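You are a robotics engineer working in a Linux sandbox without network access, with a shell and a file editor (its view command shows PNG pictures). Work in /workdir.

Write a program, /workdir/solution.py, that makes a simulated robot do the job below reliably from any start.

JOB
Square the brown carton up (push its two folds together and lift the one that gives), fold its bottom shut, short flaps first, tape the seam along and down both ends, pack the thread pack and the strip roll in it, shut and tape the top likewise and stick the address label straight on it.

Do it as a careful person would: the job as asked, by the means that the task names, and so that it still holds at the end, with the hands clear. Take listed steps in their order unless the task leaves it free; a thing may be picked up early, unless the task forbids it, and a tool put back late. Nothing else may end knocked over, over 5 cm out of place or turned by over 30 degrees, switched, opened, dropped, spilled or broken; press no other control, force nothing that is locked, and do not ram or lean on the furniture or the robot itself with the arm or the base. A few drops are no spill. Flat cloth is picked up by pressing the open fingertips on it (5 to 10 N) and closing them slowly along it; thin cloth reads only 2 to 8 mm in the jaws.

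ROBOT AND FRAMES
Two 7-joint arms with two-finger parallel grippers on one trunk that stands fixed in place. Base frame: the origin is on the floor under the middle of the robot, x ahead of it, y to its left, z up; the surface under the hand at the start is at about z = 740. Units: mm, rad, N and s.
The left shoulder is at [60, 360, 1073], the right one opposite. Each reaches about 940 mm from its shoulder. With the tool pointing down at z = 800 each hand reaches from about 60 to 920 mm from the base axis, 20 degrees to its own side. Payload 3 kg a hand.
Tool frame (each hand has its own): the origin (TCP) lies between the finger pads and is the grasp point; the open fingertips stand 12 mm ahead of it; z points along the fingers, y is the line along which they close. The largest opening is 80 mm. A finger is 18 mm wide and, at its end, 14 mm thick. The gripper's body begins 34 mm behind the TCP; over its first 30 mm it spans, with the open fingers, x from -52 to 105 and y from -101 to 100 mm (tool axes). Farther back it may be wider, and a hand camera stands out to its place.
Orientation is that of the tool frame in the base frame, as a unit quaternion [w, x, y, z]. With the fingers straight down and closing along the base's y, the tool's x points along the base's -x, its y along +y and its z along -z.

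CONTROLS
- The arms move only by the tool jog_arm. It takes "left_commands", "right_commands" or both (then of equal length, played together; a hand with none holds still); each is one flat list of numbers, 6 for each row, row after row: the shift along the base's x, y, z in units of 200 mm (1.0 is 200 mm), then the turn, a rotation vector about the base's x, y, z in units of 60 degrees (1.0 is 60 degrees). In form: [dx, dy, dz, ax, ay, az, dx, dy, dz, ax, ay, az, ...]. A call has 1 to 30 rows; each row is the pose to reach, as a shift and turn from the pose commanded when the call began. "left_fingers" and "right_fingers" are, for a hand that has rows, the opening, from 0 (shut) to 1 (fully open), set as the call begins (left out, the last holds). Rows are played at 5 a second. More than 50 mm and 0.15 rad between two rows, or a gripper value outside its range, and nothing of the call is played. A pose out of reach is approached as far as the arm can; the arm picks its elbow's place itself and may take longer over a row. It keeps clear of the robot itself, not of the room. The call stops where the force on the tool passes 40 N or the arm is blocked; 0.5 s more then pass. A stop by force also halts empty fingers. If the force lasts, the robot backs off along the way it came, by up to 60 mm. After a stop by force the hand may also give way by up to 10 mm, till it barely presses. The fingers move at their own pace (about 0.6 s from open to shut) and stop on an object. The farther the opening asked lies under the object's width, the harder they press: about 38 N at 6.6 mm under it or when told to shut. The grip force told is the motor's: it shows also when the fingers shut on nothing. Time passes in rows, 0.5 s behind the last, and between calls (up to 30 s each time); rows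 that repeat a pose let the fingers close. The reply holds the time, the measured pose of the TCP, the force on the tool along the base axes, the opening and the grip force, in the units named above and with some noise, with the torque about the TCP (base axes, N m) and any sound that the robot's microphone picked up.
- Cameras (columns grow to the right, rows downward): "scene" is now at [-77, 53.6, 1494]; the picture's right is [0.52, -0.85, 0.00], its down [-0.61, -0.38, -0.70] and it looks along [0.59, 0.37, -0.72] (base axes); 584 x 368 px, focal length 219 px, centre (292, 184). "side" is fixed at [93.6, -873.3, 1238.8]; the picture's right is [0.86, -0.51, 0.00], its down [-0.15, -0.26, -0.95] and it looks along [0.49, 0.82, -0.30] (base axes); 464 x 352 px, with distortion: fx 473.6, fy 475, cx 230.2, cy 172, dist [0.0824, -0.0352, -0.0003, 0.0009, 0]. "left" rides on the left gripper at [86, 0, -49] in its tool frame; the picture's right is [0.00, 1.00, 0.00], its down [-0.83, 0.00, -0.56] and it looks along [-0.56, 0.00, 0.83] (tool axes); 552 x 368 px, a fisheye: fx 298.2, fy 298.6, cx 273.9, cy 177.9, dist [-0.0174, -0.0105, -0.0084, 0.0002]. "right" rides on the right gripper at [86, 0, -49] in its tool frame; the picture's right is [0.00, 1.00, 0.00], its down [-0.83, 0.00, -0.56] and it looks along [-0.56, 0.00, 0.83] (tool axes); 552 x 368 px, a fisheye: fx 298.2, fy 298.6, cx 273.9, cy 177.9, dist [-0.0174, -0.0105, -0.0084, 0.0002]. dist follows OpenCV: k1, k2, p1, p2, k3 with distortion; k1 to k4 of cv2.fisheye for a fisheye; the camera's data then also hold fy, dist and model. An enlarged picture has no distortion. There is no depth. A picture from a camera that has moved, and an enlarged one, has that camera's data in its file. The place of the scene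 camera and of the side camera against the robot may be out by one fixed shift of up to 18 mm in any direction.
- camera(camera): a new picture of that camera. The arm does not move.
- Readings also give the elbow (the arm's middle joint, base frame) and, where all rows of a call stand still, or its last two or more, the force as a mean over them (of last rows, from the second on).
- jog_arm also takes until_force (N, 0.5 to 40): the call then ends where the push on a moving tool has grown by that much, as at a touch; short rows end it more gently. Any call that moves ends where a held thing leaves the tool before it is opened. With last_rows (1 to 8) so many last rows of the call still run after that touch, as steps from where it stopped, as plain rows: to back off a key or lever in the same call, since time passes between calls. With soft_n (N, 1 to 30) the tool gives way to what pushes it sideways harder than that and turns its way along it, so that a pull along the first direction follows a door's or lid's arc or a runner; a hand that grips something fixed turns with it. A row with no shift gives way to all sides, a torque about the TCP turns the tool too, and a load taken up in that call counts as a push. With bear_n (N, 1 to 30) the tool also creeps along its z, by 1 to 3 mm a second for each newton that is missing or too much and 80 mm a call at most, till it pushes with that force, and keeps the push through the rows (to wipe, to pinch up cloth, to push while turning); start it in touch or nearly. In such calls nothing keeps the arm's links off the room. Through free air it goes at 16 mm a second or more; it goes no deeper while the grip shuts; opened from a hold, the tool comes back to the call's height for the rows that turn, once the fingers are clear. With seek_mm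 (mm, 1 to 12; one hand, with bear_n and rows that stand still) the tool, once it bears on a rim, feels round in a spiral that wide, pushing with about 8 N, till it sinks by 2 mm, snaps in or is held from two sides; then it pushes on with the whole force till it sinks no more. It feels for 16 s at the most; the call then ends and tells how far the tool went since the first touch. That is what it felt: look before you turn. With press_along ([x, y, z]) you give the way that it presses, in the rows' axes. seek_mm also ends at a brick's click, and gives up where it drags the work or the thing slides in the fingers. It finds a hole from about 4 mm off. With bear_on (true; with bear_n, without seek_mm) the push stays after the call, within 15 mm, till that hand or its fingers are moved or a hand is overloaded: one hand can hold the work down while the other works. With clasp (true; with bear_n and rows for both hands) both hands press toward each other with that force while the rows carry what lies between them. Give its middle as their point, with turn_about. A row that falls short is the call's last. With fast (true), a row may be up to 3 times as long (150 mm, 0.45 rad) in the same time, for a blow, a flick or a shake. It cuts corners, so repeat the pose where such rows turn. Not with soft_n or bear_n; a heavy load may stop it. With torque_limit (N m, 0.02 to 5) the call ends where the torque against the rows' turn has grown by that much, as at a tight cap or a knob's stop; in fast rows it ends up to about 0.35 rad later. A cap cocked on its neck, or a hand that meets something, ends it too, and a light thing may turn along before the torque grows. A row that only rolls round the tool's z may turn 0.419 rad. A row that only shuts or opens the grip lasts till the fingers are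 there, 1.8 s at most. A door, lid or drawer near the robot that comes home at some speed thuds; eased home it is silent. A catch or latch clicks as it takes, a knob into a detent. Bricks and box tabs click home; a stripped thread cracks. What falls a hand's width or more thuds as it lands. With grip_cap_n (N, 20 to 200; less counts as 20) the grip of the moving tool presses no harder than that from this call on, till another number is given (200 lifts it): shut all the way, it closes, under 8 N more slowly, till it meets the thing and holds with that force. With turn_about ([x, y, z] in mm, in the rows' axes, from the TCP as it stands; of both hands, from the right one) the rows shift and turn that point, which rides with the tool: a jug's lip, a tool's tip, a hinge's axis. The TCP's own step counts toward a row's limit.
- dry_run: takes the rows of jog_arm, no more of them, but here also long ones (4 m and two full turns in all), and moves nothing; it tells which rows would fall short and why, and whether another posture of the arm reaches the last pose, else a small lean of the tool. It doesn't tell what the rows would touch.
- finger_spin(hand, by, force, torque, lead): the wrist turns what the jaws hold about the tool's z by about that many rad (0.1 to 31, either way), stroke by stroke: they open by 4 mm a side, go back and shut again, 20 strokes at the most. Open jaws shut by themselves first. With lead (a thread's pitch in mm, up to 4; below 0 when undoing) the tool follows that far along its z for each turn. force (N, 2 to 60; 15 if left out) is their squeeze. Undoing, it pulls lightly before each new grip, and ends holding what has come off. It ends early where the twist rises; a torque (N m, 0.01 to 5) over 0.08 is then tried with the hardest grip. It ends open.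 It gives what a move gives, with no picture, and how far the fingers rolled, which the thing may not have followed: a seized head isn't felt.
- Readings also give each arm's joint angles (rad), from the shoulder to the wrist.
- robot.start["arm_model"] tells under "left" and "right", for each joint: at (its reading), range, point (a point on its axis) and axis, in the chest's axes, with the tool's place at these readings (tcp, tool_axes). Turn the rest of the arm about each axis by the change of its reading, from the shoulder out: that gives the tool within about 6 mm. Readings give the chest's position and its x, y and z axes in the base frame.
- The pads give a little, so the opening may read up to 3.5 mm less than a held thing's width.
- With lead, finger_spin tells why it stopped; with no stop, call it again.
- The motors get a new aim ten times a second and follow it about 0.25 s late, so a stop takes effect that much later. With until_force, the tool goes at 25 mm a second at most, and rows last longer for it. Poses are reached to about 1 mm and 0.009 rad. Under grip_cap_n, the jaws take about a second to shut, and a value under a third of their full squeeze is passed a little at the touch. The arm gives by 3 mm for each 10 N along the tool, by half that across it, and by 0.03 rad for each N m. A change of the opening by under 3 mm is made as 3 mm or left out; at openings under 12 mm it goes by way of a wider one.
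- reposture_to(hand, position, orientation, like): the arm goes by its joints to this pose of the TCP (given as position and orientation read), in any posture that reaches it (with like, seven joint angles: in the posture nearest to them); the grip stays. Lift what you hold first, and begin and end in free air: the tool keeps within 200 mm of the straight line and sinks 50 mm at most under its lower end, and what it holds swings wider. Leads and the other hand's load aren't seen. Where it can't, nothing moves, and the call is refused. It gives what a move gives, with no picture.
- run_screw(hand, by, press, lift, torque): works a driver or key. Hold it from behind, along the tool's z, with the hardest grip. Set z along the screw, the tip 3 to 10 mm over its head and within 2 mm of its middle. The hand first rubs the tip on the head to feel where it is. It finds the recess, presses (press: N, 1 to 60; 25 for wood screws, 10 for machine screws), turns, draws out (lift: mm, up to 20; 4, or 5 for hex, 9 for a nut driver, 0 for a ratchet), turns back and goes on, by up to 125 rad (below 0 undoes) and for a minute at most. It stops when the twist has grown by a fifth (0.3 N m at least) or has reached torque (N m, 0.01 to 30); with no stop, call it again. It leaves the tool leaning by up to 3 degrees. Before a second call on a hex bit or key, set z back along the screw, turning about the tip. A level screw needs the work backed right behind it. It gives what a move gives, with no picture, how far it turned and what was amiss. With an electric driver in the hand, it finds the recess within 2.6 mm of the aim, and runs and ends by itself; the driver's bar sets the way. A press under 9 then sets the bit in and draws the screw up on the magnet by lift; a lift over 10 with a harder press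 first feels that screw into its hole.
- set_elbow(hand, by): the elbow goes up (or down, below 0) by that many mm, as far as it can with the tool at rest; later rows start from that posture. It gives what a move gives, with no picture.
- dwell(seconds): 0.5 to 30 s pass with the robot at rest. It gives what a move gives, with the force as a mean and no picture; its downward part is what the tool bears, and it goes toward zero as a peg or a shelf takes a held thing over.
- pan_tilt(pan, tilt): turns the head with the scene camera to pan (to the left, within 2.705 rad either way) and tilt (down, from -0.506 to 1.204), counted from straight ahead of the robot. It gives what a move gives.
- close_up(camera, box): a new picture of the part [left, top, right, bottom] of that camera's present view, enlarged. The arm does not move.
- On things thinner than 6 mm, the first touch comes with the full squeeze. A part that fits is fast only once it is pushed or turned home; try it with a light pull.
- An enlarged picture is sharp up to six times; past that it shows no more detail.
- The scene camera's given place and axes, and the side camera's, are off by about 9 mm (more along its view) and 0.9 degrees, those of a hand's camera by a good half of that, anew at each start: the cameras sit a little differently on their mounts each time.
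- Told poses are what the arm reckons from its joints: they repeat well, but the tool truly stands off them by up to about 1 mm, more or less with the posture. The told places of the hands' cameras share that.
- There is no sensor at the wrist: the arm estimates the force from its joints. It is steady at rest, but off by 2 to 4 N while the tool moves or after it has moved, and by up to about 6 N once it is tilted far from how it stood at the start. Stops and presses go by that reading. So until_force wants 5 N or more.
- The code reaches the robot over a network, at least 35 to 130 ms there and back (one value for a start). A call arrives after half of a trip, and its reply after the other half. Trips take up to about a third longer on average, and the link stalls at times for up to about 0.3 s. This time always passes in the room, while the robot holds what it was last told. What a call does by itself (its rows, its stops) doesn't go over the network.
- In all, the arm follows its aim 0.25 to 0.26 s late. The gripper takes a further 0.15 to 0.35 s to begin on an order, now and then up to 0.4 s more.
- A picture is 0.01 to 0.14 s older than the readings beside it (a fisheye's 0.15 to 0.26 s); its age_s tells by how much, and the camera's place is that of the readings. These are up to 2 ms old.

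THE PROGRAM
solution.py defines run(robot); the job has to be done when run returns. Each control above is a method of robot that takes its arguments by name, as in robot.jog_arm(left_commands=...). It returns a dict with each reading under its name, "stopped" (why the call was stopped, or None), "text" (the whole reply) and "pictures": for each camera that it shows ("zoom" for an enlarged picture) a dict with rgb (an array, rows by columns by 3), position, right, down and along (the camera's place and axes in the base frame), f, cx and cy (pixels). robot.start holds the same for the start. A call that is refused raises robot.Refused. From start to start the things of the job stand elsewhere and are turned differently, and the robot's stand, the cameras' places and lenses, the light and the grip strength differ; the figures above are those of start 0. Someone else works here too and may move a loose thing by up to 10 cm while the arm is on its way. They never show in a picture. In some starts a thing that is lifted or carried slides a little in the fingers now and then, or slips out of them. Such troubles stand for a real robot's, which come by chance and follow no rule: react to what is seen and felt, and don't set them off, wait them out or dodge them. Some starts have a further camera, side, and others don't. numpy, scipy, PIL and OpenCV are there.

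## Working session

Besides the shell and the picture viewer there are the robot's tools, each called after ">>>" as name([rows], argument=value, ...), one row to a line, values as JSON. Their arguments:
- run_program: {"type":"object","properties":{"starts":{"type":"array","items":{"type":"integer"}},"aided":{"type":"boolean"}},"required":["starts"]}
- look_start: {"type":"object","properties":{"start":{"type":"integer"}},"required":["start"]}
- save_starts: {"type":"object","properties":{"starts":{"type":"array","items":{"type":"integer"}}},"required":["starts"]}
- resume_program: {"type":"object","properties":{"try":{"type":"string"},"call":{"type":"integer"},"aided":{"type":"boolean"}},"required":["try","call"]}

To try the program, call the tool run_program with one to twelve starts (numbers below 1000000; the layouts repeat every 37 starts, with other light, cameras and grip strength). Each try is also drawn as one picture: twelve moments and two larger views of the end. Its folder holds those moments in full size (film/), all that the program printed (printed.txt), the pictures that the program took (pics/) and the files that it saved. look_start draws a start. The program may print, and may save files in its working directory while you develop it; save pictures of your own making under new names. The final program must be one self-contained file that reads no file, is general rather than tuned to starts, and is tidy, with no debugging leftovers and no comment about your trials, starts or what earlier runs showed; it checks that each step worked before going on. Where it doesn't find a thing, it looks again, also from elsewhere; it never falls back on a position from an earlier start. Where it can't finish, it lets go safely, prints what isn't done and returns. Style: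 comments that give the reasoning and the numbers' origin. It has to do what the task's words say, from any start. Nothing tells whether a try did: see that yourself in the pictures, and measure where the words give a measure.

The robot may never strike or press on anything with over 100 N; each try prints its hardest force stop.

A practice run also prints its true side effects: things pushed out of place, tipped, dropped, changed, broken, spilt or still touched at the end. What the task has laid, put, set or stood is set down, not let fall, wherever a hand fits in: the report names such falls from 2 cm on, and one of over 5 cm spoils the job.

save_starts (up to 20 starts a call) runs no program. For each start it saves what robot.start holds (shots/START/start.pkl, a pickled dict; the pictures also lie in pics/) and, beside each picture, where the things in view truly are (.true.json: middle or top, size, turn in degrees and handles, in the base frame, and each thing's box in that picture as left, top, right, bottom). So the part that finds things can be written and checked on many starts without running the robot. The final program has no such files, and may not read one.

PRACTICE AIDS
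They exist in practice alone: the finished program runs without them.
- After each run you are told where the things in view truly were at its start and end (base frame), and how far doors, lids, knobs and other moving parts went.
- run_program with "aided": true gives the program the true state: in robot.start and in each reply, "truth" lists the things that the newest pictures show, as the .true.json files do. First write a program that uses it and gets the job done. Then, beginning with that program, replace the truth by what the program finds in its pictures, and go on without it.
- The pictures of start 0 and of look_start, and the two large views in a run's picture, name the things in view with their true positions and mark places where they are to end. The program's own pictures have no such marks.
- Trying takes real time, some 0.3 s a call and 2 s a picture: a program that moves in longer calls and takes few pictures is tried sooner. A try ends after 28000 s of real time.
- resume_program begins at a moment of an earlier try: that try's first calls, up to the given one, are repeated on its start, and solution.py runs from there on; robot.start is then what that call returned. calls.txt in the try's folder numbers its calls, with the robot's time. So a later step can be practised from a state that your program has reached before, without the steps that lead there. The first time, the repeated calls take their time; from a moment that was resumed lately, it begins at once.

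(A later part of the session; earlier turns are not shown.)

>>> run_program(starts=[1999,2001,2004,2005,2007,2010,2012,2015,2018,2023,2025,2031])

```text
start 1999: the program ran to its end; ended at 1218 s after 620 calls; force stops 0; side effects: none; picture: runs/118_start1999/film.png
truly, at the start (base frame, mm): brown carton middle [630.0, 64.0, 742.0], turned -107.0 degrees; thread pack middle [607.0, 349.0, 765.0], turned -176.0 degrees; brown carton inside top [592.0, 75.0, 813.0], turned -107.0 degrees; strip roll middle [660.0, 248.0, 765.0], turned -144.0 degrees; address label middle [892.0, 237.0, 815.0], turned -88.0 degrees; brown carton back top flap middle [667.0, -94.0, 751.0], turned to 0.0 degrees (shut 90.0, open 0.0); brown carton back wall middle [589.0, -71.0, 751.0], turned to 178.0 degrees (shut 90.0, open 0.0); red tape gun middle [708.0, -309.0, 769.0], turned 21.0 degrees; brown carton back bottom flap middle [511.0, -47.0, 751.0], turned to 0.0 degrees (shut 90.0, open 0.0); brown carton front top flap middle [707.0, 40.0, 742.0], turned to 0.0 degrees (shut 90.0, open 0.0); brown carton left top flap middle [712.0, 70.0, 748.0], turned to 0.0 degrees (shut 90.0, open 0.0); brown carton left wall middle [638.0, 92.0, 748.0], turned to 2.0 degrees (shut 90.0, open 0.0); brown carton front bottom flap middle [552.0, 87.0, 742.0], turned to 0.0 degrees (shut 90.0, open 0.0); brown carton left bottom flap middle [564.0, 115.0, 748.0], turned to 0.0 degrees (shut 90.0, open 0.0); carton leaflet middle [984.0, -55.0, 873.0], turned -90.0 degrees
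truly, at the end (base frame, mm): brown carton middle [443.0, 132.0, 787.0], turned 1.0 degrees; thread pack middle [485.0, 71.0, 772.0], turned -179.0 degrees; brown carton inside top [444.0, 60.0, 748.0], turned 1.0 degrees; strip roll middle [402.0, 47.0, 772.0], turned 55.0 degrees; address label middle [435.0, 90.0, 835.0], turned -88.0 degrees; brown carton front top flap middle [444.0, 96.0, 833.0], turned to 90.2 degrees (shut 90.0, open 0.0); brown carton left top flap middle [379.0, 60.0, 829.0], turned to 89.9 degrees (shut 90.0, open 0.0); brown carton right top flap middle [511.0, 61.0, 829.0], turned to 89.9 degrees (shut 90.0, open 0.0); brown carton back top flap middle [446.0, 24.0, 833.0], turned to 90.2 degrees (shut 90.0, open 0.0); brown carton left wall middle [343.0, 59.0, 787.0], turned to 89.3 degrees (shut 90.0, open 0.0); brown carton front bottom flap middle [444.0, 96.0, 742.0], turned to 90.0 degrees (shut 90.0, open 0.0); brown carton right wall middle [547.0, 62.0, 787.0], turned to 89.3 degrees (shut 90.0, open 0.0)
truly, parts that move: brown carton back top flap turns from 90 (shut) to 0 (open) degrees: 0 at the start, -96.6 to 90.3 on the way, 90.2 at the end; brown carton back wall turns from 90 (shut) to 0 (open) degrees: 178 at the start, 45.9 to 178 on the way, 90.7 at the end; brown carton back bottom flap turns from 90 (shut) to 0 (open) degrees: 0 at the start, 0 to 90.6 on the way, 90 at the end; brown carton front top flap turns from 90 (shut) to 0 (open) degrees: 0 at the start, -97.9 to 90.3 on the way, 90.2 at the end; brown carton left top flap turns from 90 (shut) to 0 (open) degrees: 0 at the start, 0 to 108.2 on the way, 89.9 at the end; brown carton left wall turns from 90 (shut) to 0 (open) degrees: 2 at the start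, 2 to 134.1 on the way, 89.3 at the end; brown carton front bottom flap turns from 90 (shut) to 0 (open) degrees: 0 at the start, 0 to 90.4 on the way, 90 at the end; brown carton left bottom flap turns from 90 (shut) to 0 (open) degrees: 0 at the start, 0 to 169.3 on the way, 89.7 at the end
                                                                                                                                                                                                                                                                                                                                                                                                                                                                                                                                                                                                                                                                                                                                                                                                                                                                                                                                                                                                                                                                                                                                                                                                                                                                                                                                                                                                                                                                                                                                                                                                                                                                                                                                                                                                                                                                                                                                                                                                                                                                                                                                                                                         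                                                                                                                                                                                                                                                                                                                                                                                          END @ 620 ey 360

start 2001: the program ran to its end; ended at 686 s after 353 calls; force stops 1, the hardest at 40 N; side effects: none; picture: runs/118_start2001/film.png
truly, at the start (base frame, mm): brown carton middle [644.0, 91.0, 742.0], turned -67.0 degrees; thread pack middle [578.0, 353.0, 765.0], turned 93.0 degrees; brown carton inside top [608.0, 76.0, 813.0], turned -67.0 degrees; strip roll middle [729.0, 386.0, 765.0], turned -108.0 degrees; address label middle [921.0, 322.0, 815.0], turned -112.0 degrees; brown carton back bottom flap middle [624.0, -69.0, 751.0], turned to 0.0 degrees (shut 90.0, open 0.0); brown carton right bottom flap middle [640.0, -96.0, 744.0], turned to -0.0 degrees (shut 90.0, open 0.0); brown carton back wall middle [699.0, -38.0, 751.0], turned to 178.0 degrees (shut 90.0, open 0.0); brown carton front bottom flap middle [569.0, 59.0, 742.0], turned to 0.0 degrees (shut 90.0, open 0.0); brown carton right wall middle [711.0, -65.0, 744.0], turned to 2.0 degrees (shut 90.0, open 0.0); brown carton left bottom flap middle [561.0, 88.0, 748.0], turned to 0.0 degrees (shut 90.0, open 0.0); brown carton left wall middle [632.0, 119.0, 748.0], turned to 2.0 degrees (shut 90.0, open 0.0); brown carton back top flap middle [774.0, -6.0, 751.0], turned to 0.0 degrees (shut 90.0, open 0.0); brown carton right top flap middle [782.0, -35.0, 744.0],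 turned to -0.0 degrees (shut 90.0, open 0.0); red tape gun middle [716.0, -335.0, 769.0], turned 18.0 degrees; brown carton front top flap middle [719.0, 123.0, 742.0], turned to 0.0 degrees (shut 90.0, open 0.0)
truly, at the end (base frame, mm): brown carton middle [451.0, 130.0, 856.0], turned -179.0 degrees; thread pack middle [556.0, 396.0, 765.0], turned 180.0 degrees; brown carton inside top [452.0, 58.0, 896.0], turned -179.0 degrees; strip roll middle [729.0, 386.0, 765.0], turned -108.0 degrees; address label middle [921.0, 322.0, 815.0], turned -112.0 degrees; brown carton left wall middle [553.0, 59.0, 856.0], turned to 89.4 degrees (shut 90.0, open 0.0); brown carton left bottom flap middle [517.0, 59.0, 898.0], turned to 91.1 degrees (shut 90.0, open 0.0); brown carton front bottom flap middle [451.0, 101.0, 923.0], turned to 53.2 degrees (shut 90.0, open 0.0); red tape gun middle [798.0, 169.0, 769.0], turned 130.0 degrees; brown carton left top flap middle [553.0, 59.0, 779.0], turned to -0.5 degrees (shut 90.0, open 0.0); brown carton back bottom flap middle [451.0, 14.0, 923.0], turned to 53.2 degrees (shut 90.0, open 0.0); brown carton back wall middle [451.0, -14.0, 856.0], turned to 90.6 degrees (shut 90.0, open 0.0); brown carton front top flap middle [451.0, 129.0, 775.0], turned to 0.2 degrees (shut 90.0, open 0.0); brown carton right bottom flap middle [385.0, 57.0, 895.0], turned to 95.3 degrees (shut 90.0, open 0.0); brown carton back top flap middle [451.0, -14.0, 775.0], turned to 0.9 degrees (shut 90.0, open 0.0); brown carton right wall middle [349.0, 56.0, 856.0], turned to 89.4 degrees (shut 90.0, open 0.0)
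truly, parts that move: brown carton back bottom flap turns from 90 (shut) to 0 (open) degrees: 0 at the start, -0.2 to 90.4 on the way, 53.2 at the end; brown carton right bottom flap turns from 90 (shut) to 0 (open) degrees: -0 at the start, -0 to 170.3 on the way, 95.3 at the end; brown carton back wall turns from 90 (shut) to 0 (open) degrees: 178 at the start, 45.5 to 178 on the way, 90.6 at the end; brown carton front bottom flap turns from 90 (shut) to 0 (open) degrees: 0 at the start, 0 to 90.4 on the way, 53.2 at the end; brown carton right wall turns from 90 (shut) to 0 (open) degrees: 2 at the start, 2 to 134.5 on the way, 89.4 at the end; brown carton left bottom flap turns from 90 (shut) to 0 (open) degrees: 0 at the start, 0 to 161.9 on the way, 91.1 at the end; brown carton left wall turns from 90 (shut) to 0 (open) degrees: 2 at the start, 2 to 134.5 on the way, 89.4 at the end; brown carton back top flap turns from 90 (shut) to 0 (open) degrees: 0 at the start, 0 to 1 on the way, 0.9 at the end
                                                                                                                                                                                                                                                                                                                                                                                                                                                                                                                                                                                                                                                                                                                                                                                                                                                                                                                                                                                                                                                                                                                                                                                                                                                                                                                                                                                                                             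                                                                                                                                                                                                                                                                                                                                                                                                                                                                                                                                                                                                                                                                                                                                                                                                                                                                                                                                                                                                                                                                                                                                                      END @ 353 ey 360

start 2004: the program ran to its end; ended at 1115 s after 570 calls; force stops 0; side effects: none; picture: runs/118_start2004/film.png
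truly, at the start (base frame, mm): thread pack middle [636.0, 417.0, 765.0], turned -1.0 degrees; brown carton inside top [651.0, 139.0, 813.0], turned -102.0 degrees; strip roll middle [675.0, 326.0, 765.0], turned 137.0 degrees; address label middle [808.0, 402.0, 815.0], turned -103.0 degrees; brown carton back wall middle [661.0, -6.0, 751.0], turned to 178.0 degrees (shut 90.0, open 0.0); brown carton right wall middle [655.0, -36.0, 744.0], turned to 2.0 degrees (shut 90.0, open 0.0); brown carton back bottom flap middle [581.0, 11.0, 751.0], turned to 0.0 degrees (shut 90.0, open 0.0); brown carton back top flap middle [740.0, -23.0, 751.0], turned to 0.0 degrees (shut 90.0, open 0.0); brown carton right bottom flap middle [579.0, -20.0, 744.0], turned to -0.0 degrees (shut 90.0, open 0.0); red tape gun middle [638.0, -219.0, 769.0], turned 5.0 degrees; brown carton front bottom flap middle [610.0, 148.0, 742.0], turned to 0.0 degrees (shut 90.0, open 0.0); brown carton left wall middle [696.0, 160.0, 748.0], turned to 2.0 degrees (shut 90.0, open 0.0); brown carton front top flap middle [769.0, 114.0, 742.0], turned to 0.0 degrees (shut 90.0, open 0.0); brown carton left bottom flap middle [620.0, 176.0, 748.0], turned to 0.0 degrees (shut 90.0, open 0.0); brown carton left top flap middle [772.0, 144.0, 748.0], turned to 0.0 degrees (shut 90.0, open 0.0); carton leaflet middle [975.0, 44.0, 873.0], turned -91.0 degrees
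truly, at the end (base frame, mm): brown carton middle [439.0, 135.0, 787.0], turned 0.0 degrees; thread pack middle [479.0, 74.0, 772.0], turned -1.0 degrees; strip roll middle [397.0, 53.0, 772.0], turned -30.0 degrees; address label middle [426.0, 93.0, 835.0], turned -90.0 degrees; brown carton front top flap middle [439.0, 99.0, 833.0], turned to 90.3 degrees (shut 90.0, open 0.0); brown carton left top flap middle [374.0, 63.0, 829.0], turned to 89.9 degrees (shut 90.0, open 0.0); brown carton right top flap middle [506.0, 62.0, 829.0], turned to 89.9 degrees (shut 90.0, open 0.0); brown carton back top flap middle [441.0, 27.0, 833.0], turned to 90.2 degrees (shut 90.0, open 0.0); brown carton left wall middle [338.0, 63.0, 787.0], turned to 89.1 degrees (shut 90.0, open 0.0); brown carton front bottom flap middle [439.0, 99.0, 742.0], turned to 90.0 degrees (shut 90.0, open 0.0); red tape gun middle [641.0, -219.0, 769.0], turned 4.0 degrees; brown carton right wall middle [542.0, 62.0, 787.0], turned to 89.1 degrees (shut 90.0, open 0.0); brown carton left bottom flap middle [374.0, 63.0, 745.0], turned to 89.7 degrees (shut 90.0, open 0.0)
truly, parts that move: brown carton back wall turns from 90 (shut) to 0 (open) degrees: 178 at the start, 45.6 to 178 on the way, 90.9 at the end; brown carton right wall turns from 90 (shut) to 0 (open) degrees: 2 at the start, 2 to 134.4 on the way, 89.1 at the end; brown carton back bottom flap turns from 90 (shut) to 0 (open) degrees: 0 at the start, 0 to 90.5 on the way, 90 at the end; brown carton back top flap turns from 90 (shut) to 0 (open) degrees: 0 at the start, -97.6 to 90.3 on the way, 90.2 at the end; brown carton right bottom flap turns from 90 (shut) to 0 (open) degrees: -0 at the start, -0 to 160 on the way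, 89.7 at the end; brown carton front bottom flap turns from 90 (shut) to 0 (open) degrees: 0 at the start, 0 to 90.4 on the way, 90 at the end; brown carton left wall turns from 90 (shut) to 0 (open) degrees: 2 at the start, 2 to 134.4 on the way, 89.1 at the end; brown carton front top flap turns from 90 (shut) to 0 (open) degrees: 0 at the start, -98.6 to 90.3 on the way, 90.3 at the end
                                                                                                                                                                                                                                                                                                                                                                                                                                                                                                                                                                                                                                                                                                                                                                                                                                                                                                                                                                                                                                                                                                                                                                                                                                                                                                                                                                                                                                                                                                                                                                                                                                                                                                                                                                                                                                                                                                                                                                                                                                                                                      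                                                                                                                                                                                                                                                                                                                                                                                                                                                                                             END @ 570 ey 408

start 2005: the program ran to its end; ended at 1301 s after 673 calls; force stops 0; side effects: none; picture: runs/118_start2005/film.png
truly, at the start (base frame, mm): thread pack middle [599.0, 278.0, 765.0], turned -176.0 degrees; brown carton inside top [641.0, 4.0, 813.0], turned 163.0 degrees; strip roll middle [729.0, 147.0, 765.0], turned 163.0 degrees; address label middle [881.0, 262.0, 815.0], turned -99.0 degrees; brown carton left top flap middle [636.0, -117.0, 748.0], turned to 0.0 degrees (shut 90.0, open 0.0); brown carton front top flap middle [606.0, -112.0, 742.0], turned to 0.0 degrees (shut 90.0, open 0.0); red tape gun middle [642.0, -349.0, 769.0], turned 31.0 degrees; brown carton left wall middle [658.0, -43.0, 748.0], turned to 2.0 degrees (shut 90.0, open 0.0); brown carton back top flap middle [472.0, -72.0, 751.0], turned to 0.0 degrees (shut 90.0, open 0.0); brown carton left bottom flap middle [680.0, 32.0, 748.0], turned to 0.0 degrees (shut 90.0, open 0.0); brown carton right bottom flap middle [489.0, 89.0, 744.0], turned to -0.0 degrees (shut 90.0, open 0.0); brown carton back bottom flap middle [519.0, 84.0, 751.0], turned to 0.0 degrees (shut 90.0, open 0.0); brown carton back wall middle [495.0, 6.0, 751.0], turned to 178.0 degrees (shut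 90.0, open 0.0); brown carton front bottom flap middle [653.0, 44.0, 742.0], turned to 0.0 degrees (shut 90.0, open 0.0); brown carton right top flap middle [444.0, -59.0, 744.0], turned to -0.0 degrees (shut 90.0, open 0.0); carton leaflet middle [955.0, -115.0, 873.0], turned -100.0 degrees
truly, at the end (base frame, mm): brown carton middle [454.0, 135.0, 787.0], turned 0.0 degrees; thread pack middle [495.0, 73.0, 772.0], turned -180.0 degrees; brown carton inside top [454.0, 63.0, 748.0], turned 0.0 degrees; strip roll middle [411.0, 51.0, 772.0], turned -2.0 degrees; address label middle [439.0, 92.0, 835.0], turned -90.0 degrees; brown carton front top flap middle [454.0, 99.0, 833.0], turned to 90.2 degrees (shut 90.0, open 0.0); brown carton left top flap middle [389.0, 64.0, 829.0], turned to 89.9 degrees (shut 90.0, open 0.0); brown carton right top flap middle [521.0, 62.0, 829.0], turned to 89.9 degrees (shut 90.0, open 0.0); red tape gun middle [642.0, -348.0, 769.0], turned 31.0 degrees; brown carton back top flap middle [456.0, 27.0, 833.0], turned to 90.2 degrees (shut 90.0, open 0.0); brown carton left wall middle [353.0, 63.0, 787.0], turned to 88.9 degrees (shut 90.0, open 0.0); brown carton right wall middle [557.0, 63.0, 787.0], turned to 88.9 degrees (shut 90.0, open 0.0); brown carton left bottom flap middle [389.0, 64.0, 745.0], turned to 89.7 degrees (shut 90.0, open 0.0)
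truly, parts that move: brown carton left top flap turns from 90 (shut) to 0 (open) degrees: 0 at the start, 0 to 111.2 on the way, 89.9 at the end; brown carton front top flap turns from 90 (shut) to 0 (open) degrees: 0 at the start, -98.6 to 90.3 on the way, 90.2 at the end; brown carton left wall turns from 90 (shut) to 0 (open) degrees: 2 at the start, 2 to 134.3 on the way, 88.9 at the end; brown carton back top flap turns from 90 (shut) to 0 (open) degrees: 0 at the start, -98.2 to 90.3 on the way, 90.2 at the end; brown carton left bottom flap turns from 90 (shut) to 0 (open) degrees: 0 at the start, 0 to 168.6 on the way, 89.7 at the end; brown carton right bottom flap turns from 90 (shut) to 0 (open) degrees: -0 at the start, -0 to 161.6 on the way, 89.9 at the end; brown carton back bottom flap turns from 90 (shut) to 0 (open) degrees: 0 at the start, 0 to 90.5 on the way, 90 at the end; brown carton back wall turns from 90 (shut) to 0 (open) degrees: 178 at the start, 45.7 to 178 on the way, 91.1 at the end
                                                                                                                                                                                                                                                                                                                                                                                                                                                                                                                                                                                                                                                                                                                                                                                                                                                                                                                                                                                                                                                                                                                                                                                                                                                                                                                                                                                                                      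                                                                                                                                                                                                                                                                                                                                                                                                                                                                                                                                                                                                                                                                                                                                                                                                                                                                                                                                                                                                                                                                                                                                                             END @ 673 ey 360

start 2007: the program ran to its end; ended at 1119 s after 564 calls; force stops 0; side effects: none; picture: runs/118_start2007/film.png
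truly, at the start (base frame, mm): thread pack middle [598.0, 415.0, 765.0], turned -64.0 degrees; brown carton inside top [508.0, 215.0, 813.0], turned -128.0 degrees; strip roll middle [784.0, 158.0, 765.0], turned 47.0 degrees; address label middle [845.0, 320.0, 815.0], turned -108.0 degrees; brown carton right top flap middle [496.0, 9.0, 744.0], turned to -0.0 degrees (shut 90.0, open 0.0); brown carton right wall middle [435.0, 56.0, 744.0], turned to 2.0 degrees (shut 90.0, open 0.0); brown carton back top flap middle [518.0, 30.0, 751.0], turned to 0.0 degrees (shut 90.0, open 0.0); brown carton back wall middle [453.0, 80.0, 751.0], turned to 178.0 degrees (shut 90.0, open 0.0); brown carton right bottom flap middle [374.0, 103.0, 744.0], turned to -0.0 degrees (shut 90.0, open 0.0); brown carton left bottom flap middle [496.0, 262.0, 748.0], turned to 0.0 degrees (shut 90.0, open 0.0); brown carton back bottom flap middle [389.0, 130.0, 751.0], turned to 0.0 degrees (shut 90.0, open 0.0); brown carton front bottom flap middle [474.0, 240.0, 742.0], turned to 0.0 degrees (shut 90.0, open 0.0); brown carton left wall middle [557.0, 214.0, 748.0], turned to 2.0 degrees (shut 90.0, open 0.0); brown carton front top flap middle [603.0, 141.0, 742.0], turned to 0.0 degrees (shut 90.0, open 0.0); brown carton left top flap middle [619.0, 167.0, 748.0], turned to 0.0 degrees (shut 90.0, open 0.0); red tape gun middle [654.0, -271.0, 769.0], turned 11.0 degrees
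truly, at the end (base frame, mm): brown carton middle [451.0, 136.0, 787.0], turned 0.0 degrees; thread pack middle [491.0, 74.0, 772.0], turned 0.0 degrees; brown carton inside top [451.0, 64.0, 748.0], turned 0.0 degrees; strip roll middle [410.0, 52.0, 772.0], turned -117.0 degrees; address label middle [434.0, 94.0, 835.0], turned -90.0 degrees; brown carton front top flap middle [451.0, 100.0, 833.0], turned to 90.3 degrees (shut 90.0, open 0.0); brown carton left top flap middle [386.0, 64.0, 829.0], turned to 89.9 degrees (shut 90.0, open 0.0); brown carton right top flap middle [518.0, 64.0, 829.0], turned to 89.9 degrees (shut 90.0, open 0.0); brown carton back top flap middle [453.0, 28.0, 833.0], turned to 90.2 degrees (shut 90.0, open 0.0); brown carton left wall middle [350.0, 64.0, 787.0], turned to 89.2 degrees (shut 90.0, open 0.0); red tape gun middle [655.0, -271.0, 769.0], turned 12.0 degrees; brown carton right wall middle [554.0, 65.0, 787.0], turned to 89.2 degrees (shut 90.0, open 0.0); brown carton left bottom flap middle [386.0, 64.0, 745.0], turned to 89.7 degrees (shut 90.0, open 0.0)
truly, parts that move: brown carton right top flap turns from 90 (shut) to 0 (open) degrees: -0 at the start, -0.1 to 112.3 on the way, 89.9 at the end; brown carton right wall turns from 90 (shut) to 0 (open) degrees: 2 at the start, 2 to 134.8 on the way, 89.2 at the end; brown carton back top flap turns from 90 (shut) to 0 (open) degrees: 0 at the start, -98 to 90.4 on the way, 90.2 at the end; brown carton back wall turns from 90 (shut) to 0 (open) degrees: 178 at the start, 45.2 to 178 on the way, 90.8 at the end; brown carton right bottom flap turns from 90 (shut) to 0 (open) degrees: -0 at the start, -0 to 167.6 on the way, 89.7 at the end; brown carton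 left bottom flap turns from 90 (shut) to 0 (open) degrees: 0 at the start, 0 to 163.4 on the way, 89.7 at the end; brown carton back bottom flap turns from 90 (shut) to 0 (open) degrees: 0 at the start, -0.1 to 90.6 on the way, 90 at the end; brown carton front bottom flap turns from 90 (shut) to 0 (open) degrees: 0 at the start, 0 to 90.5 on the way, 90 at the end
                                                                                                                                                                                                                                                                                                                                                                                                                                                                                                                                                                                                                                                                                                                                                                                                                                                                                                                                                                                                                                                                                                                                                                                                                                                                                                                                                                                                                                                                                                                                                                                                                                                                                                                                                                                                                                                                                                                                                                                                                                                                                                               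                                                                                                                                                                                                                                                                                                                                                                                                                                                                    END @ 564 ey 374

start 2010: the program ran to its end; ended at 1164 s after 596 calls; force stops 0; side effects: none; picture: runs/118_start2010/film.png
truly, at the start (base frame, mm): thread pack middle [553.0, 394.0, 765.0], turned 39.0 degrees; brown carton inside top [679.0, 103.0, 813.0], turned -120.0 degrees; strip roll middle [732.0, 265.0, 765.0], turned 20.0 degrees; address label middle [896.0, 324.0, 815.0], turned -112.0 degrees; brown carton back top flap middle [712.0, -79.0, 751.0], turned to 0.0 degrees (shut 90.0, open 0.0); brown carton back wall middle [642.0, -38.0, 751.0], turned to 178.0 degrees (shut 90.0, open 0.0); red tape gun middle [710.0, -304.0, 769.0], turned 32.0 degrees; brown carton right bottom flap middle [560.0, -24.0, 744.0], turned to -0.0 degrees (shut 90.0, open 0.0); brown carton back bottom flap middle [572.0, 4.0, 751.0], turned to 0.0 degrees (shut 90.0, open 0.0); brown carton front top flap middle [783.0, 42.0, 742.0], turned to 0.0 degrees (shut 90.0, open 0.0); brown carton left top flap middle [795.0, 70.0, 748.0], turned to 0.0 degrees (shut 90.0, open 0.0); brown carton left wall middle [728.0, 109.0, 748.0], turned to 2.0 degrees (shut 90.0, open 0.0); brown carton front bottom flap middle [643.0, 124.0, 742.0], turned to 0.0 degrees (shut 90.0, open 0.0); brown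 carton left bottom flap middle [661.0, 148.0, 748.0], turned to 0.0 degrees (shut 90.0, open 0.0); carton leaflet middle [1008.0, -40.0, 873.0], turned -92.0 degrees
truly, at the end (base frame, mm): brown carton middle [447.0, 132.0, 787.0], turned 0.0 degrees; thread pack middle [488.0, 70.0, 772.0], turned 0.0 degrees; brown carton inside top [448.0, 60.0, 748.0], turned 0.0 degrees; strip roll middle [404.0, 49.0, 772.0], turned -146.0 degrees; address label middle [433.0, 90.0, 835.0], turned -90.0 degrees; brown carton front top flap middle [447.0, 96.0, 833.0], turned to 90.3 degrees (shut 90.0, open 0.0); brown carton left top flap middle [382.0, 60.0, 829.0], turned to 89.9 degrees (shut 90.0, open 0.0); brown carton right top flap middle [515.0, 60.0, 829.0], turned to 89.9 degrees (shut 90.0, open 0.0); brown carton back top flap middle [449.0, 24.0, 833.0], turned to 90.2 degrees (shut 90.0, open 0.0); brown carton left wall middle [347.0, 60.0, 787.0], turned to 89.2 degrees (shut 90.0, open 0.0); brown carton front bottom flap middle [447.0, 96.0, 742.0], turned to 90.0 degrees (shut 90.0, open 0.0); brown carton left bottom flap middle [382.0, 60.0, 745.0], turned to 89.7 degrees (shut 90.0, open 0.0)
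truly, parts that move: brown carton back top flap turns from 90 (shut) to 0 (open) degrees: 0 at the start, -98.3 to 90.4 on the way, 90.2 at the end; brown carton back wall turns from 90 (shut) to 0 (open) degrees: 178 at the start, 45.6 to 178 on the way, 90.8 at the end; brown carton right bottom flap turns from 90 (shut) to 0 (open) degrees: -0 at the start, -0 to 159.3 on the way, 89.9 at the end; brown carton back bottom flap turns from 90 (shut) to 0 (open) degrees: 0 at the start, -0.2 to 90.6 on the way, 90 at the end; brown carton front top flap turns from 90 (shut) to 0 (open) degrees: 0 at the start, -99.3 to 90.3 on the way, 90.3 at the end; brown carton left top flap turns from 90 (shut) to 0 (open) degrees: 0 at the start, 0 to 111.6 on the way, 89.9 at the end; brown carton left wall turns from 90 (shut) to 0 (open) degrees: 2 at the start, 2 to 134.4 on the way, 89.2 at the end; brown carton front bottom flap turns from 90 (shut) to 0 (open) degrees: 0 at the start, 0 to 90.4 on the way, 90 at the end
                                                                                                                                                                                                                                                                                                                                                                                                                                                                                                                                                                                                                                                                                                                                                                                                                                                                                                                                                                                                                                                                                                                                                                                                                                                                                                                                                                                                                     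                                                                                                                                                                                                                                                                                                                                                                                                                                                                                                                                                                                                                                                                                                                                                                                                                                                                                                                                                                                                                                                                                                                                                              END @ 596 ey 379

start 2012: the program ran to its end; ended at 1234 s after 649 calls; force stops 0; side effects: none; picture: runs/118_start2012/film.png
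truly, at the start (base frame, mm): brown carton middle [636.0, 53.0, 742.0], turned -67.0 degrees; thread pack middle [633.0, 261.0, 765.0], turned 146.0 degrees; brown carton inside top [600.0, 37.0, 813.0], turned -67.0 degrees; strip roll middle [535.0, 391.0, 765.0], turned -3.0 degrees; address label middle [789.0, 267.0, 815.0], turned -63.0 degrees; brown carton back bottom flap middle [615.0, -108.0, 751.0], turned to 0.0 degrees (shut 90.0, open 0.0); brown carton right bottom flap middle [630.0, -134.0, 744.0], turned to -0.0 degrees (shut 90.0, open 0.0); brown carton back wall middle [690.0, -76.0, 751.0], turned to 178.0 degrees (shut 90.0, open 0.0); brown carton right wall middle [702.0, -104.0, 744.0], turned to 2.0 degrees (shut 90.0, open 0.0); brown carton front bottom flap middle [561.0, 21.0, 742.0], turned to 0.0 degrees (shut 90.0, open 0.0); brown carton left bottom flap middle [553.0, 51.0, 748.0], turned to 0.0 degrees (shut 90.0, open 0.0); brown carton left wall middle [625.0, 81.0, 748.0], turned to 2.0 degrees (shut 90.0, open 0.0); brown carton back top flap middle [765.0, -45.0, 751.0], turned to 0.0 degrees (shut 90.0, open 0.0); brown carton right top flap middle [773.0, -74.0, 744.0], turned to -0.0 degrees (shut 90.0, open 0.0); brown carton front top flap middle [711.0, 84.0, 742.0], turned to 0.0 degrees (shut 90.0, open 0.0); brown carton left top flap middle [696.0, 110.0, 748.0], turned to 0.0 degrees (shut 90.0, open 0.0)
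truly, at the end (base frame, mm): brown carton middle [452.0, 134.0, 787.0], turned 0.0 degrees; thread pack middle [492.0, 72.0, 772.0], turned -180.0 degrees; brown carton inside top [452.0, 62.0, 748.0], turned 0.0 degrees; strip roll middle [410.0, 49.0, 772.0], turned -152.0 degrees; address label middle [436.0, 90.0, 835.0], turned -90.0 degrees; brown carton front top flap middle [452.0, 98.0, 833.0], turned to 90.3 degrees (shut 90.0, open 0.0); brown carton left top flap middle [387.0, 62.0, 829.0], turned to 89.9 degrees (shut 90.0, open 0.0); brown carton right top flap middle [519.0, 62.0, 829.0], turned to 89.9 degrees (shut 90.0, open 0.0); brown carton back top flap middle [454.0, 26.0, 833.0], turned to 90.2 degrees (shut 90.0, open 0.0); brown carton left wall middle [351.0, 61.0, 787.0], turned to 89.3 degrees (shut 90.0, open 0.0); brown carton front bottom flap middle [452.0, 98.0, 742.0], turned to 90.0 degrees (shut 90.0, open 0.0); brown carton right wall middle [555.0, 62.0, 787.0], turned to 89.3 degrees (shut 90.0, open 0.0); brown carton left bottom flap middle [387.0, 62.0, 745.0], turned to 89.7 degrees (shut 90.0, open 0.0)
truly, parts that move: brown carton back bottom flap turns from 90 (shut) to 0 (open) degrees: 0 at the start, -0.2 to 90.6 on the way, 90 at the end; brown carton right bottom flap turns from 90 (shut) to 0 (open) degrees: -0 at the start, -0.1 to 166.8 on the way, 89.7 at the end; brown carton back wall turns from 90 (shut) to 0 (open) degrees: 178 at the start, 45.2 to 178 on the way, 90.7 at the end; brown carton right wall turns from 90 (shut) to 0 (open) degrees: 2 at the start, 2 to 134.8 on the way, 89.3 at the end; brown carton front bottom flap turns from 90 (shut) to 0 (open) degrees: 0 at the start, 0 to 90.5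 on the way, 90 at the end; brown carton left bottom flap turns from 90 (shut) to 0 (open) degrees: 0 at the start, 0 to 163.7 on the way, 89.7 at the end; brown carton left wall turns from 90 (shut) to 0 (open) degrees: 2 at the start, 2 to 134.8 on the way, 89.3 at the end; brown carton back top flap turns from 90 (shut) to 0 (open) degrees: 0 at the start, -97.7 to 90.3 on the way, 90.2 at the end
                                                                                                                                                                                                                                                                                                                                                                                                                                                                                                                                                                                                                                                                                                                                                                                                                                                                                                                                                                                                                                                                                                                                                                                                                                                                                                                                                                                                                                                                                                                                                                                                                                                                                                                                                                                                                                                                                                                                                                                                                                                                            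                                                                                                                                                                                                                                                                                                                                                                                                                                                                                                       END @ 649 ey 361

start 2015: the program ran to its end; ended at 1162 s after 612 calls; force stops 0; side effects: none; picture: runs/118_start2015/film.png
truly, at the start (base frame, mm): thread pack middle [649.0, 334.0, 765.0], turned -62.0 degrees; brown carton inside top [515.0, 83.0, 813.0], turned -135.0 degrees; strip roll middle [526.0, 283.0, 765.0], turned 119.0 degrees; address label middle [778.0, 250.0, 815.0], turned -75.0 degrees; brown carton back wall middle [444.0, -44.0, 751.0], turned to 178.0 degrees (shut 90.0, open 0.0); brown carton back top flap middle [501.0, -101.0, 751.0], turned to 0.0 degrees (shut 90.0, open 0.0); brown carton right wall middle [422.0, -65.0, 744.0], turned to 2.0 degrees (shut 90.0, open 0.0); brown carton right top flap middle [477.0, -120.0, 744.0], turned to -0.0 degrees (shut 90.0, open 0.0); brown carton back bottom flap middle [386.0, 14.0, 751.0], turned to 0.0 degrees (shut 90.0, open 0.0); brown carton right bottom flap middle [368.0, -10.0, 744.0], turned to -0.0 degrees (shut 90.0, open 0.0); brown carton front top flap middle [600.0, -2.0, 742.0], turned to 0.0 degrees (shut 90.0, open 0.0); brown carton left wall middle [564.0, 76.0, 748.0], turned to 2.0 degrees (shut 90.0, open 0.0); brown carton left top flap middle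 [619.0, 22.0, 748.0], turned to 0.0 degrees (shut 90.0, open 0.0); brown carton front bottom flap middle [485.0, 113.0, 742.0], turned to 0.0 degrees (shut 90.0, open 0.0); brown carton left bottom flap middle [509.0, 131.0, 748.0], turned to 0.0 degrees (shut 90.0, open 0.0); red tape gun middle [599.0, -334.0, 769.0], turned -3.0 degrees
truly, at the end (base frame, mm): brown carton middle [445.0, 133.0, 787.0], turned 0.0 degrees; thread pack middle [488.0, 73.0, 772.0], turned 1.0 degrees; brown carton inside top [445.0, 61.0, 748.0], turned 0.0 degrees; strip roll middle [403.0, 50.0, 772.0], turned -31.0 degrees; address label middle [429.0, 92.0, 835.0], turned -89.0 degrees; brown carton front top flap middle [445.0, 97.0, 833.0], turned to 90.3 degrees (shut 90.0, open 0.0); red tape gun middle [603.0, -334.0, 769.0], turned -3.0 degrees; brown carton left top flap middle [380.0, 61.0, 829.0], turned to 89.9 degrees (shut 90.0, open 0.0); brown carton right top flap middle [512.0, 61.0, 829.0], turned to 89.9 degrees (shut 90.0, open 0.0); brown carton back top flap middle [447.0, 25.0, 833.0], turned to 90.2 degrees (shut 90.0, open 0.0); brown carton left wall middle [344.0, 60.0, 787.0], turned to 89.2 degrees (shut 90.0, open 0.0); brown carton right wall middle [548.0, 61.0, 787.0], turned to 89.2 degrees (shut 90.0, open 0.0); brown carton left bottom flap middle [380.0, 61.0, 745.0], turned to 89.7 degrees (shut 90.0, open 0.0)
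truly, parts that move: brown carton back wall turns from 90 (shut) to 0 (open) degrees: 178 at the start, 45.6 to 178 on the way, 90.8 at the end; brown carton back top flap turns from 90 (shut) to 0 (open) degrees: 0 at the start, -98.2 to 90.3 on the way, 90.2 at the end; brown carton right wall turns from 90 (shut) to 0 (open) degrees: 2 at the start, 2 to 134.4 on the way, 89.2 at the end; brown carton right top flap turns from 90 (shut) to 0 (open) degrees: -0 at the start, -0.1 to 115.1 on the way, 89.9 at the end; brown carton back bottom flap turns from 90 (shut) to 0 (open) degrees: 0 at the start, -0.1 to 90.6 on the way, 90 at the end; brown carton right bottom flap turns from 90 (shut) to 0 (open) degrees: -0 at the start, -0 to 162.2 on the way, 89.7 at the end; brown carton front top flap turns from 90 (shut) to 0 (open) degrees: 0 at the start, -98.2 to 90.3 on the way, 90.3 at the end; brown carton left wall turns from 90 (shut) to 0 (open) degrees: 2 at the start, 2 to 134.4 on the way, 89.2 at the end
                                                                                                                                                                                                                                                                                                                                                                                                                                                                                                                                                                                                                                                                                                                                                                                                                                                                                                                                                                                                                                                                                                                                                                                                                                                                                                                                                                                                                    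                                                                                                                                                                                                                                                                                                                                                                                                                                                                                                                                                                                                                                                                                                                                                                                                                                                                                                                                                                                                                                                                                                                                                               END @ 612 ey 361

start 2018: the program ran to its end; ended at 1221 s after 654 calls; force stops 0; side effects: none; picture: runs/118_start2018/film.png
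truly, at the start (base frame, mm): thread pack middle [565.0, 357.0, 765.0], turned 48.0 degrees; brown carton inside top [450.0, 108.0, 813.0], turned -171.0 degrees; strip roll middle [445.0, 277.0, 765.0], turned 7.0 degrees; address label middle [735.0, 292.0, 815.0], turned -100.0 degrees; brown carton left top flap middle [498.0, -3.0, 748.0], turned to 0.0 degrees (shut 90.0, open 0.0); brown carton left wall middle [486.0, 73.0, 748.0], turned to 2.0 degrees (shut 90.0, open 0.0); brown carton front top flap middle [469.0, -12.0, 742.0], turned to 0.0 degrees (shut 90.0, open 0.0); brown carton left bottom flap middle [473.0, 150.0, 748.0], turned to 0.0 degrees (shut 90.0, open 0.0); brown carton front bottom flap middle [443.0, 149.0, 742.0], turned to 0.0 degrees (shut 90.0, open 0.0); brown carton back top flap middle [331.0, -34.0, 751.0], turned to 0.0 degrees (shut 90.0, open 0.0); brown carton back wall middle [318.0, 46.0, 751.0], turned to 178.0 degrees (shut 90.0, open 0.0); brown carton right top flap middle [301.0, -35.0, 744.0], turned to -0.0 degrees (shut 90.0, open 0.0); brown carton back bottom flap middle [305.0, 126.0, 751.0], turned to 0.0 degrees (shut 90.0, open 0.0); brown carton right bottom flap middle [276.0, 118.0, 744.0], turned to -0.0 degrees (shut 90.0, open 0.0); red tape gun middle [573.0, -272.0, 769.0], turned 26.0 degrees; carton leaflet middle [879.0, -84.0, 873.0], turned -89.0 degrees
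truly, at the end (base frame, mm): brown carton middle [452.0, 135.0, 787.0], turned 0.0 degrees; thread pack middle [493.0, 74.0, 772.0], turned 0.0 degrees; brown carton inside top [452.0, 63.0, 748.0], turned 0.0 degrees; strip roll middle [409.0, 53.0, 772.0], turned -143.0 degrees; address label middle [439.0, 92.0, 835.0], turned -90.0 degrees; brown carton front top flap middle [452.0, 99.0, 833.0], turned to 90.2 degrees (shut 90.0, open 0.0); red tape gun middle [574.0, -270.0, 769.0], turned 25.0 degrees; brown carton left top flap middle [386.0, 63.0, 829.0], turned to 89.9 degrees (shut 90.0, open 0.0); brown carton right top flap middle [519.0, 62.0, 829.0], turned to 89.9 degrees (shut 90.0, open 0.0); brown carton back top flap middle [453.0, 27.0, 833.0], turned to 90.2 degrees (shut 90.0, open 0.0); brown carton left wall middle [351.0, 63.0, 787.0], turned to 89.3 degrees (shut 90.0, open 0.0); brown carton right wall middle [554.0, 63.0, 787.0], turned to 89.3 degrees (shut 90.0, open 0.0); orange border strip middle [562.0, -610.0, 751.0], turned -91.0 degrees; brown carton left bottom flap middle [386.0, 63.0, 745.0], turned to 89.7 degrees (shut 90.0, open 0.0)
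truly, parts that move: brown carton left top flap turns from 90 (shut) to 0 (open) degrees: 0 at the start, 0 to 112.2 on the way, 89.9 at the end; brown carton left wall turns from 90 (shut) to 0 (open) degrees: 2 at the start, 2 to 134.2 on the way, 89.3 at the end; brown carton front top flap turns from 90 (shut) to 0 (open) degrees: 0 at the start, -97.2 to 90.3 on the way, 90.2 at the end; brown carton left bottom flap turns from 90 (shut) to 0 (open) degrees: 0 at the start, 0 to 167 on the way, 89.7 at the end; brown carton front bottom flap turns from 90 (shut) to 0 (open) degrees: 0 at the start, 0 to 90.5 on the way, 90 at the end; brown carton back top flap turns from 90 (shut) to 0 (open) degrees: 0 at the start, -97.6 to 90.3 on the way, 90.2 at the end; brown carton back wall turns from 90 (shut) to 0 (open) degrees: 178 at the start, 45.8 to 178 on the way, 90.7 at the end; brown carton right top flap turns from 90 (shut) to 0 (open) degrees: -0 at the start, -0.1 to 110.8 on the way, 89.9 at the end
                                                                                                                                                                                                                                                                                                                                                                                                                                                                                                                                                                                                                                                                                                                                                                                                                                                                                                                                                                                                                                                                                                                                                                                                                                                                                                                                                                                                                        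                                                                                                                                                                                                                                                                                                                                                                                                                                                                                                                                                                                                                                                                                                                                                                                                                                                                                                                                                                                                                                                                                                                                                           END @ 654 ey 359

start 2023: the program ran to its end; ended at 1321 s after 681 calls; force stops 0; side effects: none; picture: runs/118_start2023/film.png
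truly, at the start (base frame, mm): brown carton middle [530.0, -17.0, 742.0], turned -154.0 degrees; thread pack middle [551.0, 348.0, 765.0], turned 120.0 degrees; brown carton inside top [513.0, 19.0, 813.0], turned -154.0 degrees; strip roll middle [486.0, 175.0, 765.0], turned 92.0 degrees; address label middle [763.0, 255.0, 815.0], turned -58.0 degrees; brown carton back wall middle [405.0, -78.0, 751.0], turned to 178.0 degrees (shut 90.0, open 0.0); brown carton back bottom flap middle [369.0, -5.0, 751.0], turned to 0.0 degrees (shut 90.0, open 0.0); brown carton right wall middle [377.0, -91.0, 744.0], turned to 2.0 degrees (shut 90.0, open 0.0); brown carton right bottom flap middle [344.0, -21.0, 744.0], turned to -0.0 degrees (shut 90.0, open 0.0); brown carton back top flap middle [440.0, -151.0, 751.0], turned to 0.0 degrees (shut 90.0, open 0.0); brown carton right top flap middle [411.0, -161.0, 744.0], turned to -0.0 degrees (shut 90.0, open 0.0); brown carton front bottom flap middle [495.0, 56.0, 742.0], turned to 0.0 degrees (shut 90.0, open 0.0); brown carton left wall middle [558.0, -4.0, 748.0], turned to 2.0 degrees (shut 90.0, open 0.0); brown carton left bottom flap middle [524.0, 66.0, 748.0], turned to 0.0 degrees (shut 90.0, open 0.0); label feeder middle [785.0, 269.0, 777.0], turned -58.0 degrees; brown carton front top flap middle [566.0, -90.0, 742.0], turned to 0.0 degrees (shut 90.0, open 0.0)
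truly, at the end (base frame, mm): brown carton middle [447.0, 136.0, 787.0], turned 1.0 degrees; thread pack middle [490.0, 76.0, 772.0], turned -179.0 degrees; brown carton inside top [449.0, 64.0, 748.0], turned 1.0 degrees; strip roll middle [406.0, 52.0, 772.0], turned -59.0 degrees; address label middle [431.0, 94.0, 835.0], turned -89.0 degrees; brown carton front top flap middle [448.0, 100.0, 833.0], turned to 90.3 degrees (shut 90.0, open 0.0); red tape gun middle [594.0, -353.0, 769.0], turned 0.0 degrees; brown carton left top flap middle [383.0, 63.0, 829.0], turned to 89.9 degrees (shut 90.0, open 0.0); brown carton right top flap middle [516.0, 65.0, 829.0], turned to 89.9 degrees (shut 90.0, open 0.0); brown carton back top flap middle [451.0, 28.0, 833.0], turned to 90.2 degrees (shut 90.0, open 0.0); brown carton left wall middle [348.0, 62.0, 787.0], turned to 89.3 degrees (shut 90.0, open 0.0); brown carton right wall middle [551.0, 66.0, 787.0], turned to 89.3 degrees (shut 90.0, open 0.0); brown carton left bottom flap middle [383.0, 63.0, 745.0], turned to 89.7 degrees (shut 90.0, open 0.0); orange border strip middle [562.0, -610.0, 751.0], turned -91.0 degrees
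truly, parts that move: brown carton back wall turns from 90 (shut) to 0 (open) degrees: 178 at the start, 45.5 to 178 on the way, 90.7 at the end; brown carton back bottom flap turns from 90 (shut) to 0 (open) degrees: 0 at the start, -0.1 to 90.6 on the way, 90 at the end; brown carton right wall turns from 90 (shut) to 0 (open) degrees: 2 at the start, 2 to 134.5 on the way, 89.3 at the end; brown carton right bottom flap turns from 90 (shut) to 0 (open) degrees: -0 at the start, -0.1 to 164.8 on the way, 89.7 at the end; brown carton back top flap turns from 90 (shut) to 0 (open) degrees: 0 at the start, -98.2 to 90.3 on the way, 90.2 at the end; brown carton right top flap turns from 90 (shut) to 0 (open) degrees: -0 at the start, -0.1 to 113.5 on the way, 89.9 at the end; brown carton front bottom flap turns from 90 (shut) to 0 (open) degrees: 0 at the start, 0 to 90.6 on the way, 90 at the end; brown carton left wall turns from 90 (shut) to 0 (open) degrees: 2 at the start, 2 to 134.5 on the way, 89.3 at the end
                                                                                                                                                                                                                                                                                                                                                                                                                                                                                                                                                                                                                                                                                                                                                                                                                                                                                                                                                                                                                                                                                                                                                                                                                                                                                                                                                                                                                     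                                                                                                                                                                                                                                                                                                                                                                                                                                                                                                                                                                                                                                                                                                                                                                                                                                                                                                                                                                                                                                                                                                                                                              END @ 681 ey 360

start 2025: the program ran to its end; ended at 1222 s after 623 calls; force stops 0; side effects: none; picture: runs/118_start2025/film.png
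truly, at the start (base frame, mm): brown carton middle [540.0, 24.0, 742.0], turned -66.0 degrees; thread pack middle [612.0, 226.0, 765.0], turned 165.0 degrees; brown carton inside top [504.0, 8.0, 813.0], turned -66.0 degrees; strip roll middle [421.0, 191.0, 765.0], turned 92.0 degrees; address label middle [734.0, 256.0, 815.0], turned -93.0 degrees; brown carton left bottom flap middle [457.0, 21.0, 748.0], turned to 0.0 degrees (shut 90.0, open 0.0); brown carton front bottom flap middle [466.0, -8.0, 742.0], turned to 0.0 degrees (shut 90.0, open 0.0); brown carton back bottom flap middle [522.0, -136.0, 751.0], turned to 0.0 degrees (shut 90.0, open 0.0); brown carton left wall middle [528.0, 52.0, 748.0], turned to 2.0 degrees (shut 90.0, open 0.0); label feeder middle [760.0, 255.0, 777.0], turned -93.0 degrees; brown carton right bottom flap middle [538.0, -162.0, 744.0], turned to -0.0 degrees (shut 90.0, open 0.0); brown carton back wall middle [597.0, -104.0, 751.0], turned to 178.0 degrees (shut 90.0, open 0.0); brown carton right wall middle [609.0, -132.0, 744.0], turned to 2.0 degrees (shut 90.0, open 0.0); brown carton left top flap middle [599.0, 83.0, 748.0], turned to 0.0 degrees (shut 90.0, open 0.0); brown carton front top flap middle [615.0, 57.0, 742.0], turned to 0.0 degrees (shut 90.0, open 0.0); brown carton back top flap middle [671.0, -71.0, 751.0], turned to 0.0 degrees (shut 90.0, open 0.0)
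truly, at the end (base frame, mm): brown carton middle [451.0, 134.0, 787.0], turned 0.0 degrees; thread pack middle [494.0, 73.0, 772.0], turned 179.0 degrees; brown carton inside top [451.0, 62.0, 748.0], turned 0.0 degrees; strip roll middle [411.0, 50.0, 772.0], turned -57.0 degrees; address label middle [437.0, 91.0, 835.0], turned -89.0 degrees; brown carton front top flap middle [451.0, 98.0, 833.0], turned to 90.2 degrees (shut 90.0, open 0.0); brown carton left top flap middle [386.0, 62.0, 829.0], turned to 89.9 degrees (shut 90.0, open 0.0); brown carton right top flap middle [518.0, 62.0, 829.0], turned to 89.9 degrees (shut 90.0, open 0.0); brown carton back top flap middle [453.0, 26.0, 833.0], turned to 90.2 degrees (shut 90.0, open 0.0); brown carton left wall middle [350.0, 61.0, 787.0], turned to 89.3 degrees (shut 90.0, open 0.0); brown carton front bottom flap middle [451.0, 98.0, 742.0], turned to 90.0 degrees (shut 90.0, open 0.0); red tape gun middle [691.0, -371.0, 769.0], turned -1.0 degrees; brown carton right wall middle [554.0, 62.0, 787.0], turned to 89.3 degrees (shut 90.0, open 0.0); orange border strip middle [562.0, -610.0, 751.0], turned -91.0 degrees; brown carton left bottom flap middle [386.0, 62.0, 745.0], turned to 89.7 degrees (shut 90.0, open 0.0)
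truly, parts that move: brown carton left bottom flap turns from 90 (shut) to 0 (open) degrees: 0 at the start, 0 to 161.5 on the way, 89.7 at the end; brown carton front bottom flap turns from 90 (shut) to 0 (open) degrees: 0 at the start, 0 to 90.5 on the way, 90 at the end; brown carton back bottom flap turns from 90 (shut) to 0 (open) degrees: 0 at the start, -0.1 to 90.7 on the way, 90 at the end; brown carton left wall turns from 90 (shut) to 0 (open) degrees: 2 at the start, 2 to 134 on the way, 89.3 at the end; brown carton right bottom flap turns from 90 (shut) to 0 (open) degrees: -0 at the start, -0 to 171 on the way, 89.7 at the end; brown carton back wall turns from 90 (shut) to 0 (open) degrees: 178 at the start, 46 to 178 on the way, 90.7 at the end; brown carton right wall turns from 90 (shut) to 0 (open) degrees: 2 at the start, 2 to 134 on the way, 89.3 at the end; brown carton left top flap turns from 90 (shut) to 0 (open) degrees: 0 at the start, 0 to 111.8 on the way, 89.9 at the end
                                                                                                                                                                                                                                                                                                                                                                                                                                                                                                                                                                                                                                                                                                                                                                                                                                                                                                                                                                                                                                                                                                                                                                                                                                                                                                                                                                                                                                    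                                                                                                                                                                                                                                                                                                                                                                                                                                                                                                                                                                                                                                                                                                                                                                                                                                                                                                                                                                                                                                                                                                                                               END @ 623 ey 360

start 2031: the program ran to its end; ended at 1180 s after 603 calls; force stops 0; side effects: none; picture: runs/118_start2031/film.png
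truly, at the start (base frame, mm): brown carton middle [550.0, 52.0, 742.0], turned -94.0 degrees; thread pack middle [655.0, 309.0, 765.0], turned -44.0 degrees; brown carton inside top [510.0, 55.0, 813.0], turned -94.0 degrees; strip roll middle [491.0, 242.0, 765.0], turned 6.0 degrees; address label middle [788.0, 355.0, 815.0], turned -71.0 degrees; brown carton back bottom flap middle [459.0, -82.0, 751.0], turned to 0.0 degrees (shut 90.0, open 0.0); brown carton right bottom flap middle [461.0, -112.0, 744.0], turned to -0.0 degrees (shut 90.0, open 0.0); brown carton back wall middle [541.0, -88.0, 751.0], turned to 178.0 degrees (shut 90.0, open 0.0); brown carton front bottom flap middle [469.0, 57.0, 742.0], turned to 0.0 degrees (shut 90.0, open 0.0); brown carton right wall middle [539.0, -118.0, 744.0], turned to 2.0 degrees (shut 90.0, open 0.0); brown carton left bottom flap middle [475.0, 87.0, 748.0], turned to 0.0 degrees (shut 90.0, open 0.0); label feeder middle [813.0, 364.0, 777.0], turned -71.0 degrees; brown carton left wall middle [552.0, 82.0, 748.0], turned to 2.0 degrees (shut 90.0, open 0.0); brown carton back top flap middle [622.0, -93.0, 751.0], turned to 0.0 degrees (shut 90.0, open 0.0); brown carton right top flap middle [616.0, -123.0, 744.0], turned to -0.0 degrees (shut 90.0, open 0.0); brown carton left top flap middle [629.0, 77.0, 748.0], turned to 0.0 degrees (shut 90.0, open 0.0)
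truly, at the end (base frame, mm): brown carton middle [448.0, 136.0, 787.0], turned 1.0 degrees; thread pack middle [489.0, 75.0, 772.0], turned 0.0 degrees; brown carton inside top [449.0, 64.0, 748.0], turned 1.0 degrees; strip roll middle [408.0, 52.0, 772.0], turned -143.0 degrees; address label middle [440.0, 95.0, 835.0], turned -88.0 degrees; brown carton front top flap middle [448.0, 100.0, 833.0], turned to 90.3 degrees (shut 90.0, open 0.0); brown carton left top flap middle [383.0, 64.0, 829.0], turned to 89.9 degrees (shut 90.0, open 0.0); brown carton right top flap middle [516.0, 64.0, 829.0], turned to 89.9 degrees (shut 90.0, open 0.0); brown carton back top flap middle [451.0, 28.0, 833.0], turned to 90.2 degrees (shut 90.0, open 0.0); brown carton left wall middle [348.0, 63.0, 787.0], turned to 89.1 degrees (shut 90.0, open 0.0); brown carton front bottom flap middle [448.0, 100.0, 742.0], turned to 90.0 degrees (shut 90.0, open 0.0); brown carton right wall middle [551.0, 65.0, 787.0], turned to 89.1 degrees (shut 90.0, open 0.0); orange border strip middle [612.0, -560.0, 751.0], turned -91.0 degrees; brown carton left bottom flap middle [383.0, 64.0, 745.0], turned to 89.7 degrees (shut 90.0, open 0.0)
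truly, parts that move: brown carton back bottom flap turns from 90 (shut) to 0 (open) degrees: 0 at the start, -0.2 to 90.6 on the way, 90 at the end; brown carton right bottom flap turns from 90 (shut) to 0 (open) degrees: -0 at the start, -0 to 168.1 on the way, 89.7 at the end; brown carton back wall turns from 90 (shut) to 0 (open) degrees: 178 at the start, 45.5 to 178 on the way, 90.9 at the end; brown carton front bottom flap turns from 90 (shut) to 0 (open) degrees: 0 at the start, 0 to 90.5 on the way, 90 at the end; brown carton right wall turns from 90 (shut) to 0 (open) degrees: 2 at the start, 2 to 134.5 on the way, 89.1 at the end; brown carton left bottom flap turns from 90 (shut) to 0 (open) degrees: 0 at the start, 0 to 163.2 on the way, 89.7 at the end; brown carton left wall turns from 90 (shut) to 0 (open) degrees: 2 at the start, 2 to 134.5 on the way, 89.1 at the end; brown carton back top flap turns from 90 (shut) to 0 (open) degrees: 0 at the start, -98.5 to 90.3 on the way, 90.2 at the end
                                                                                                                                                                                                                                                                                                                                                                                                                                                                                                                                                                                                                                                                                                                                                                                                                                                                                                                                                                                                                                                                                                                                                                                                                                                                                                                                                                                                                         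                                                                                                                                                                                                                                                                                                                                                                                                                                                                                                                                                                                                                                                                                                                                                                                                                                                                                                                                                                                                                                                                                                                                                          END @ 603 ey 363
```

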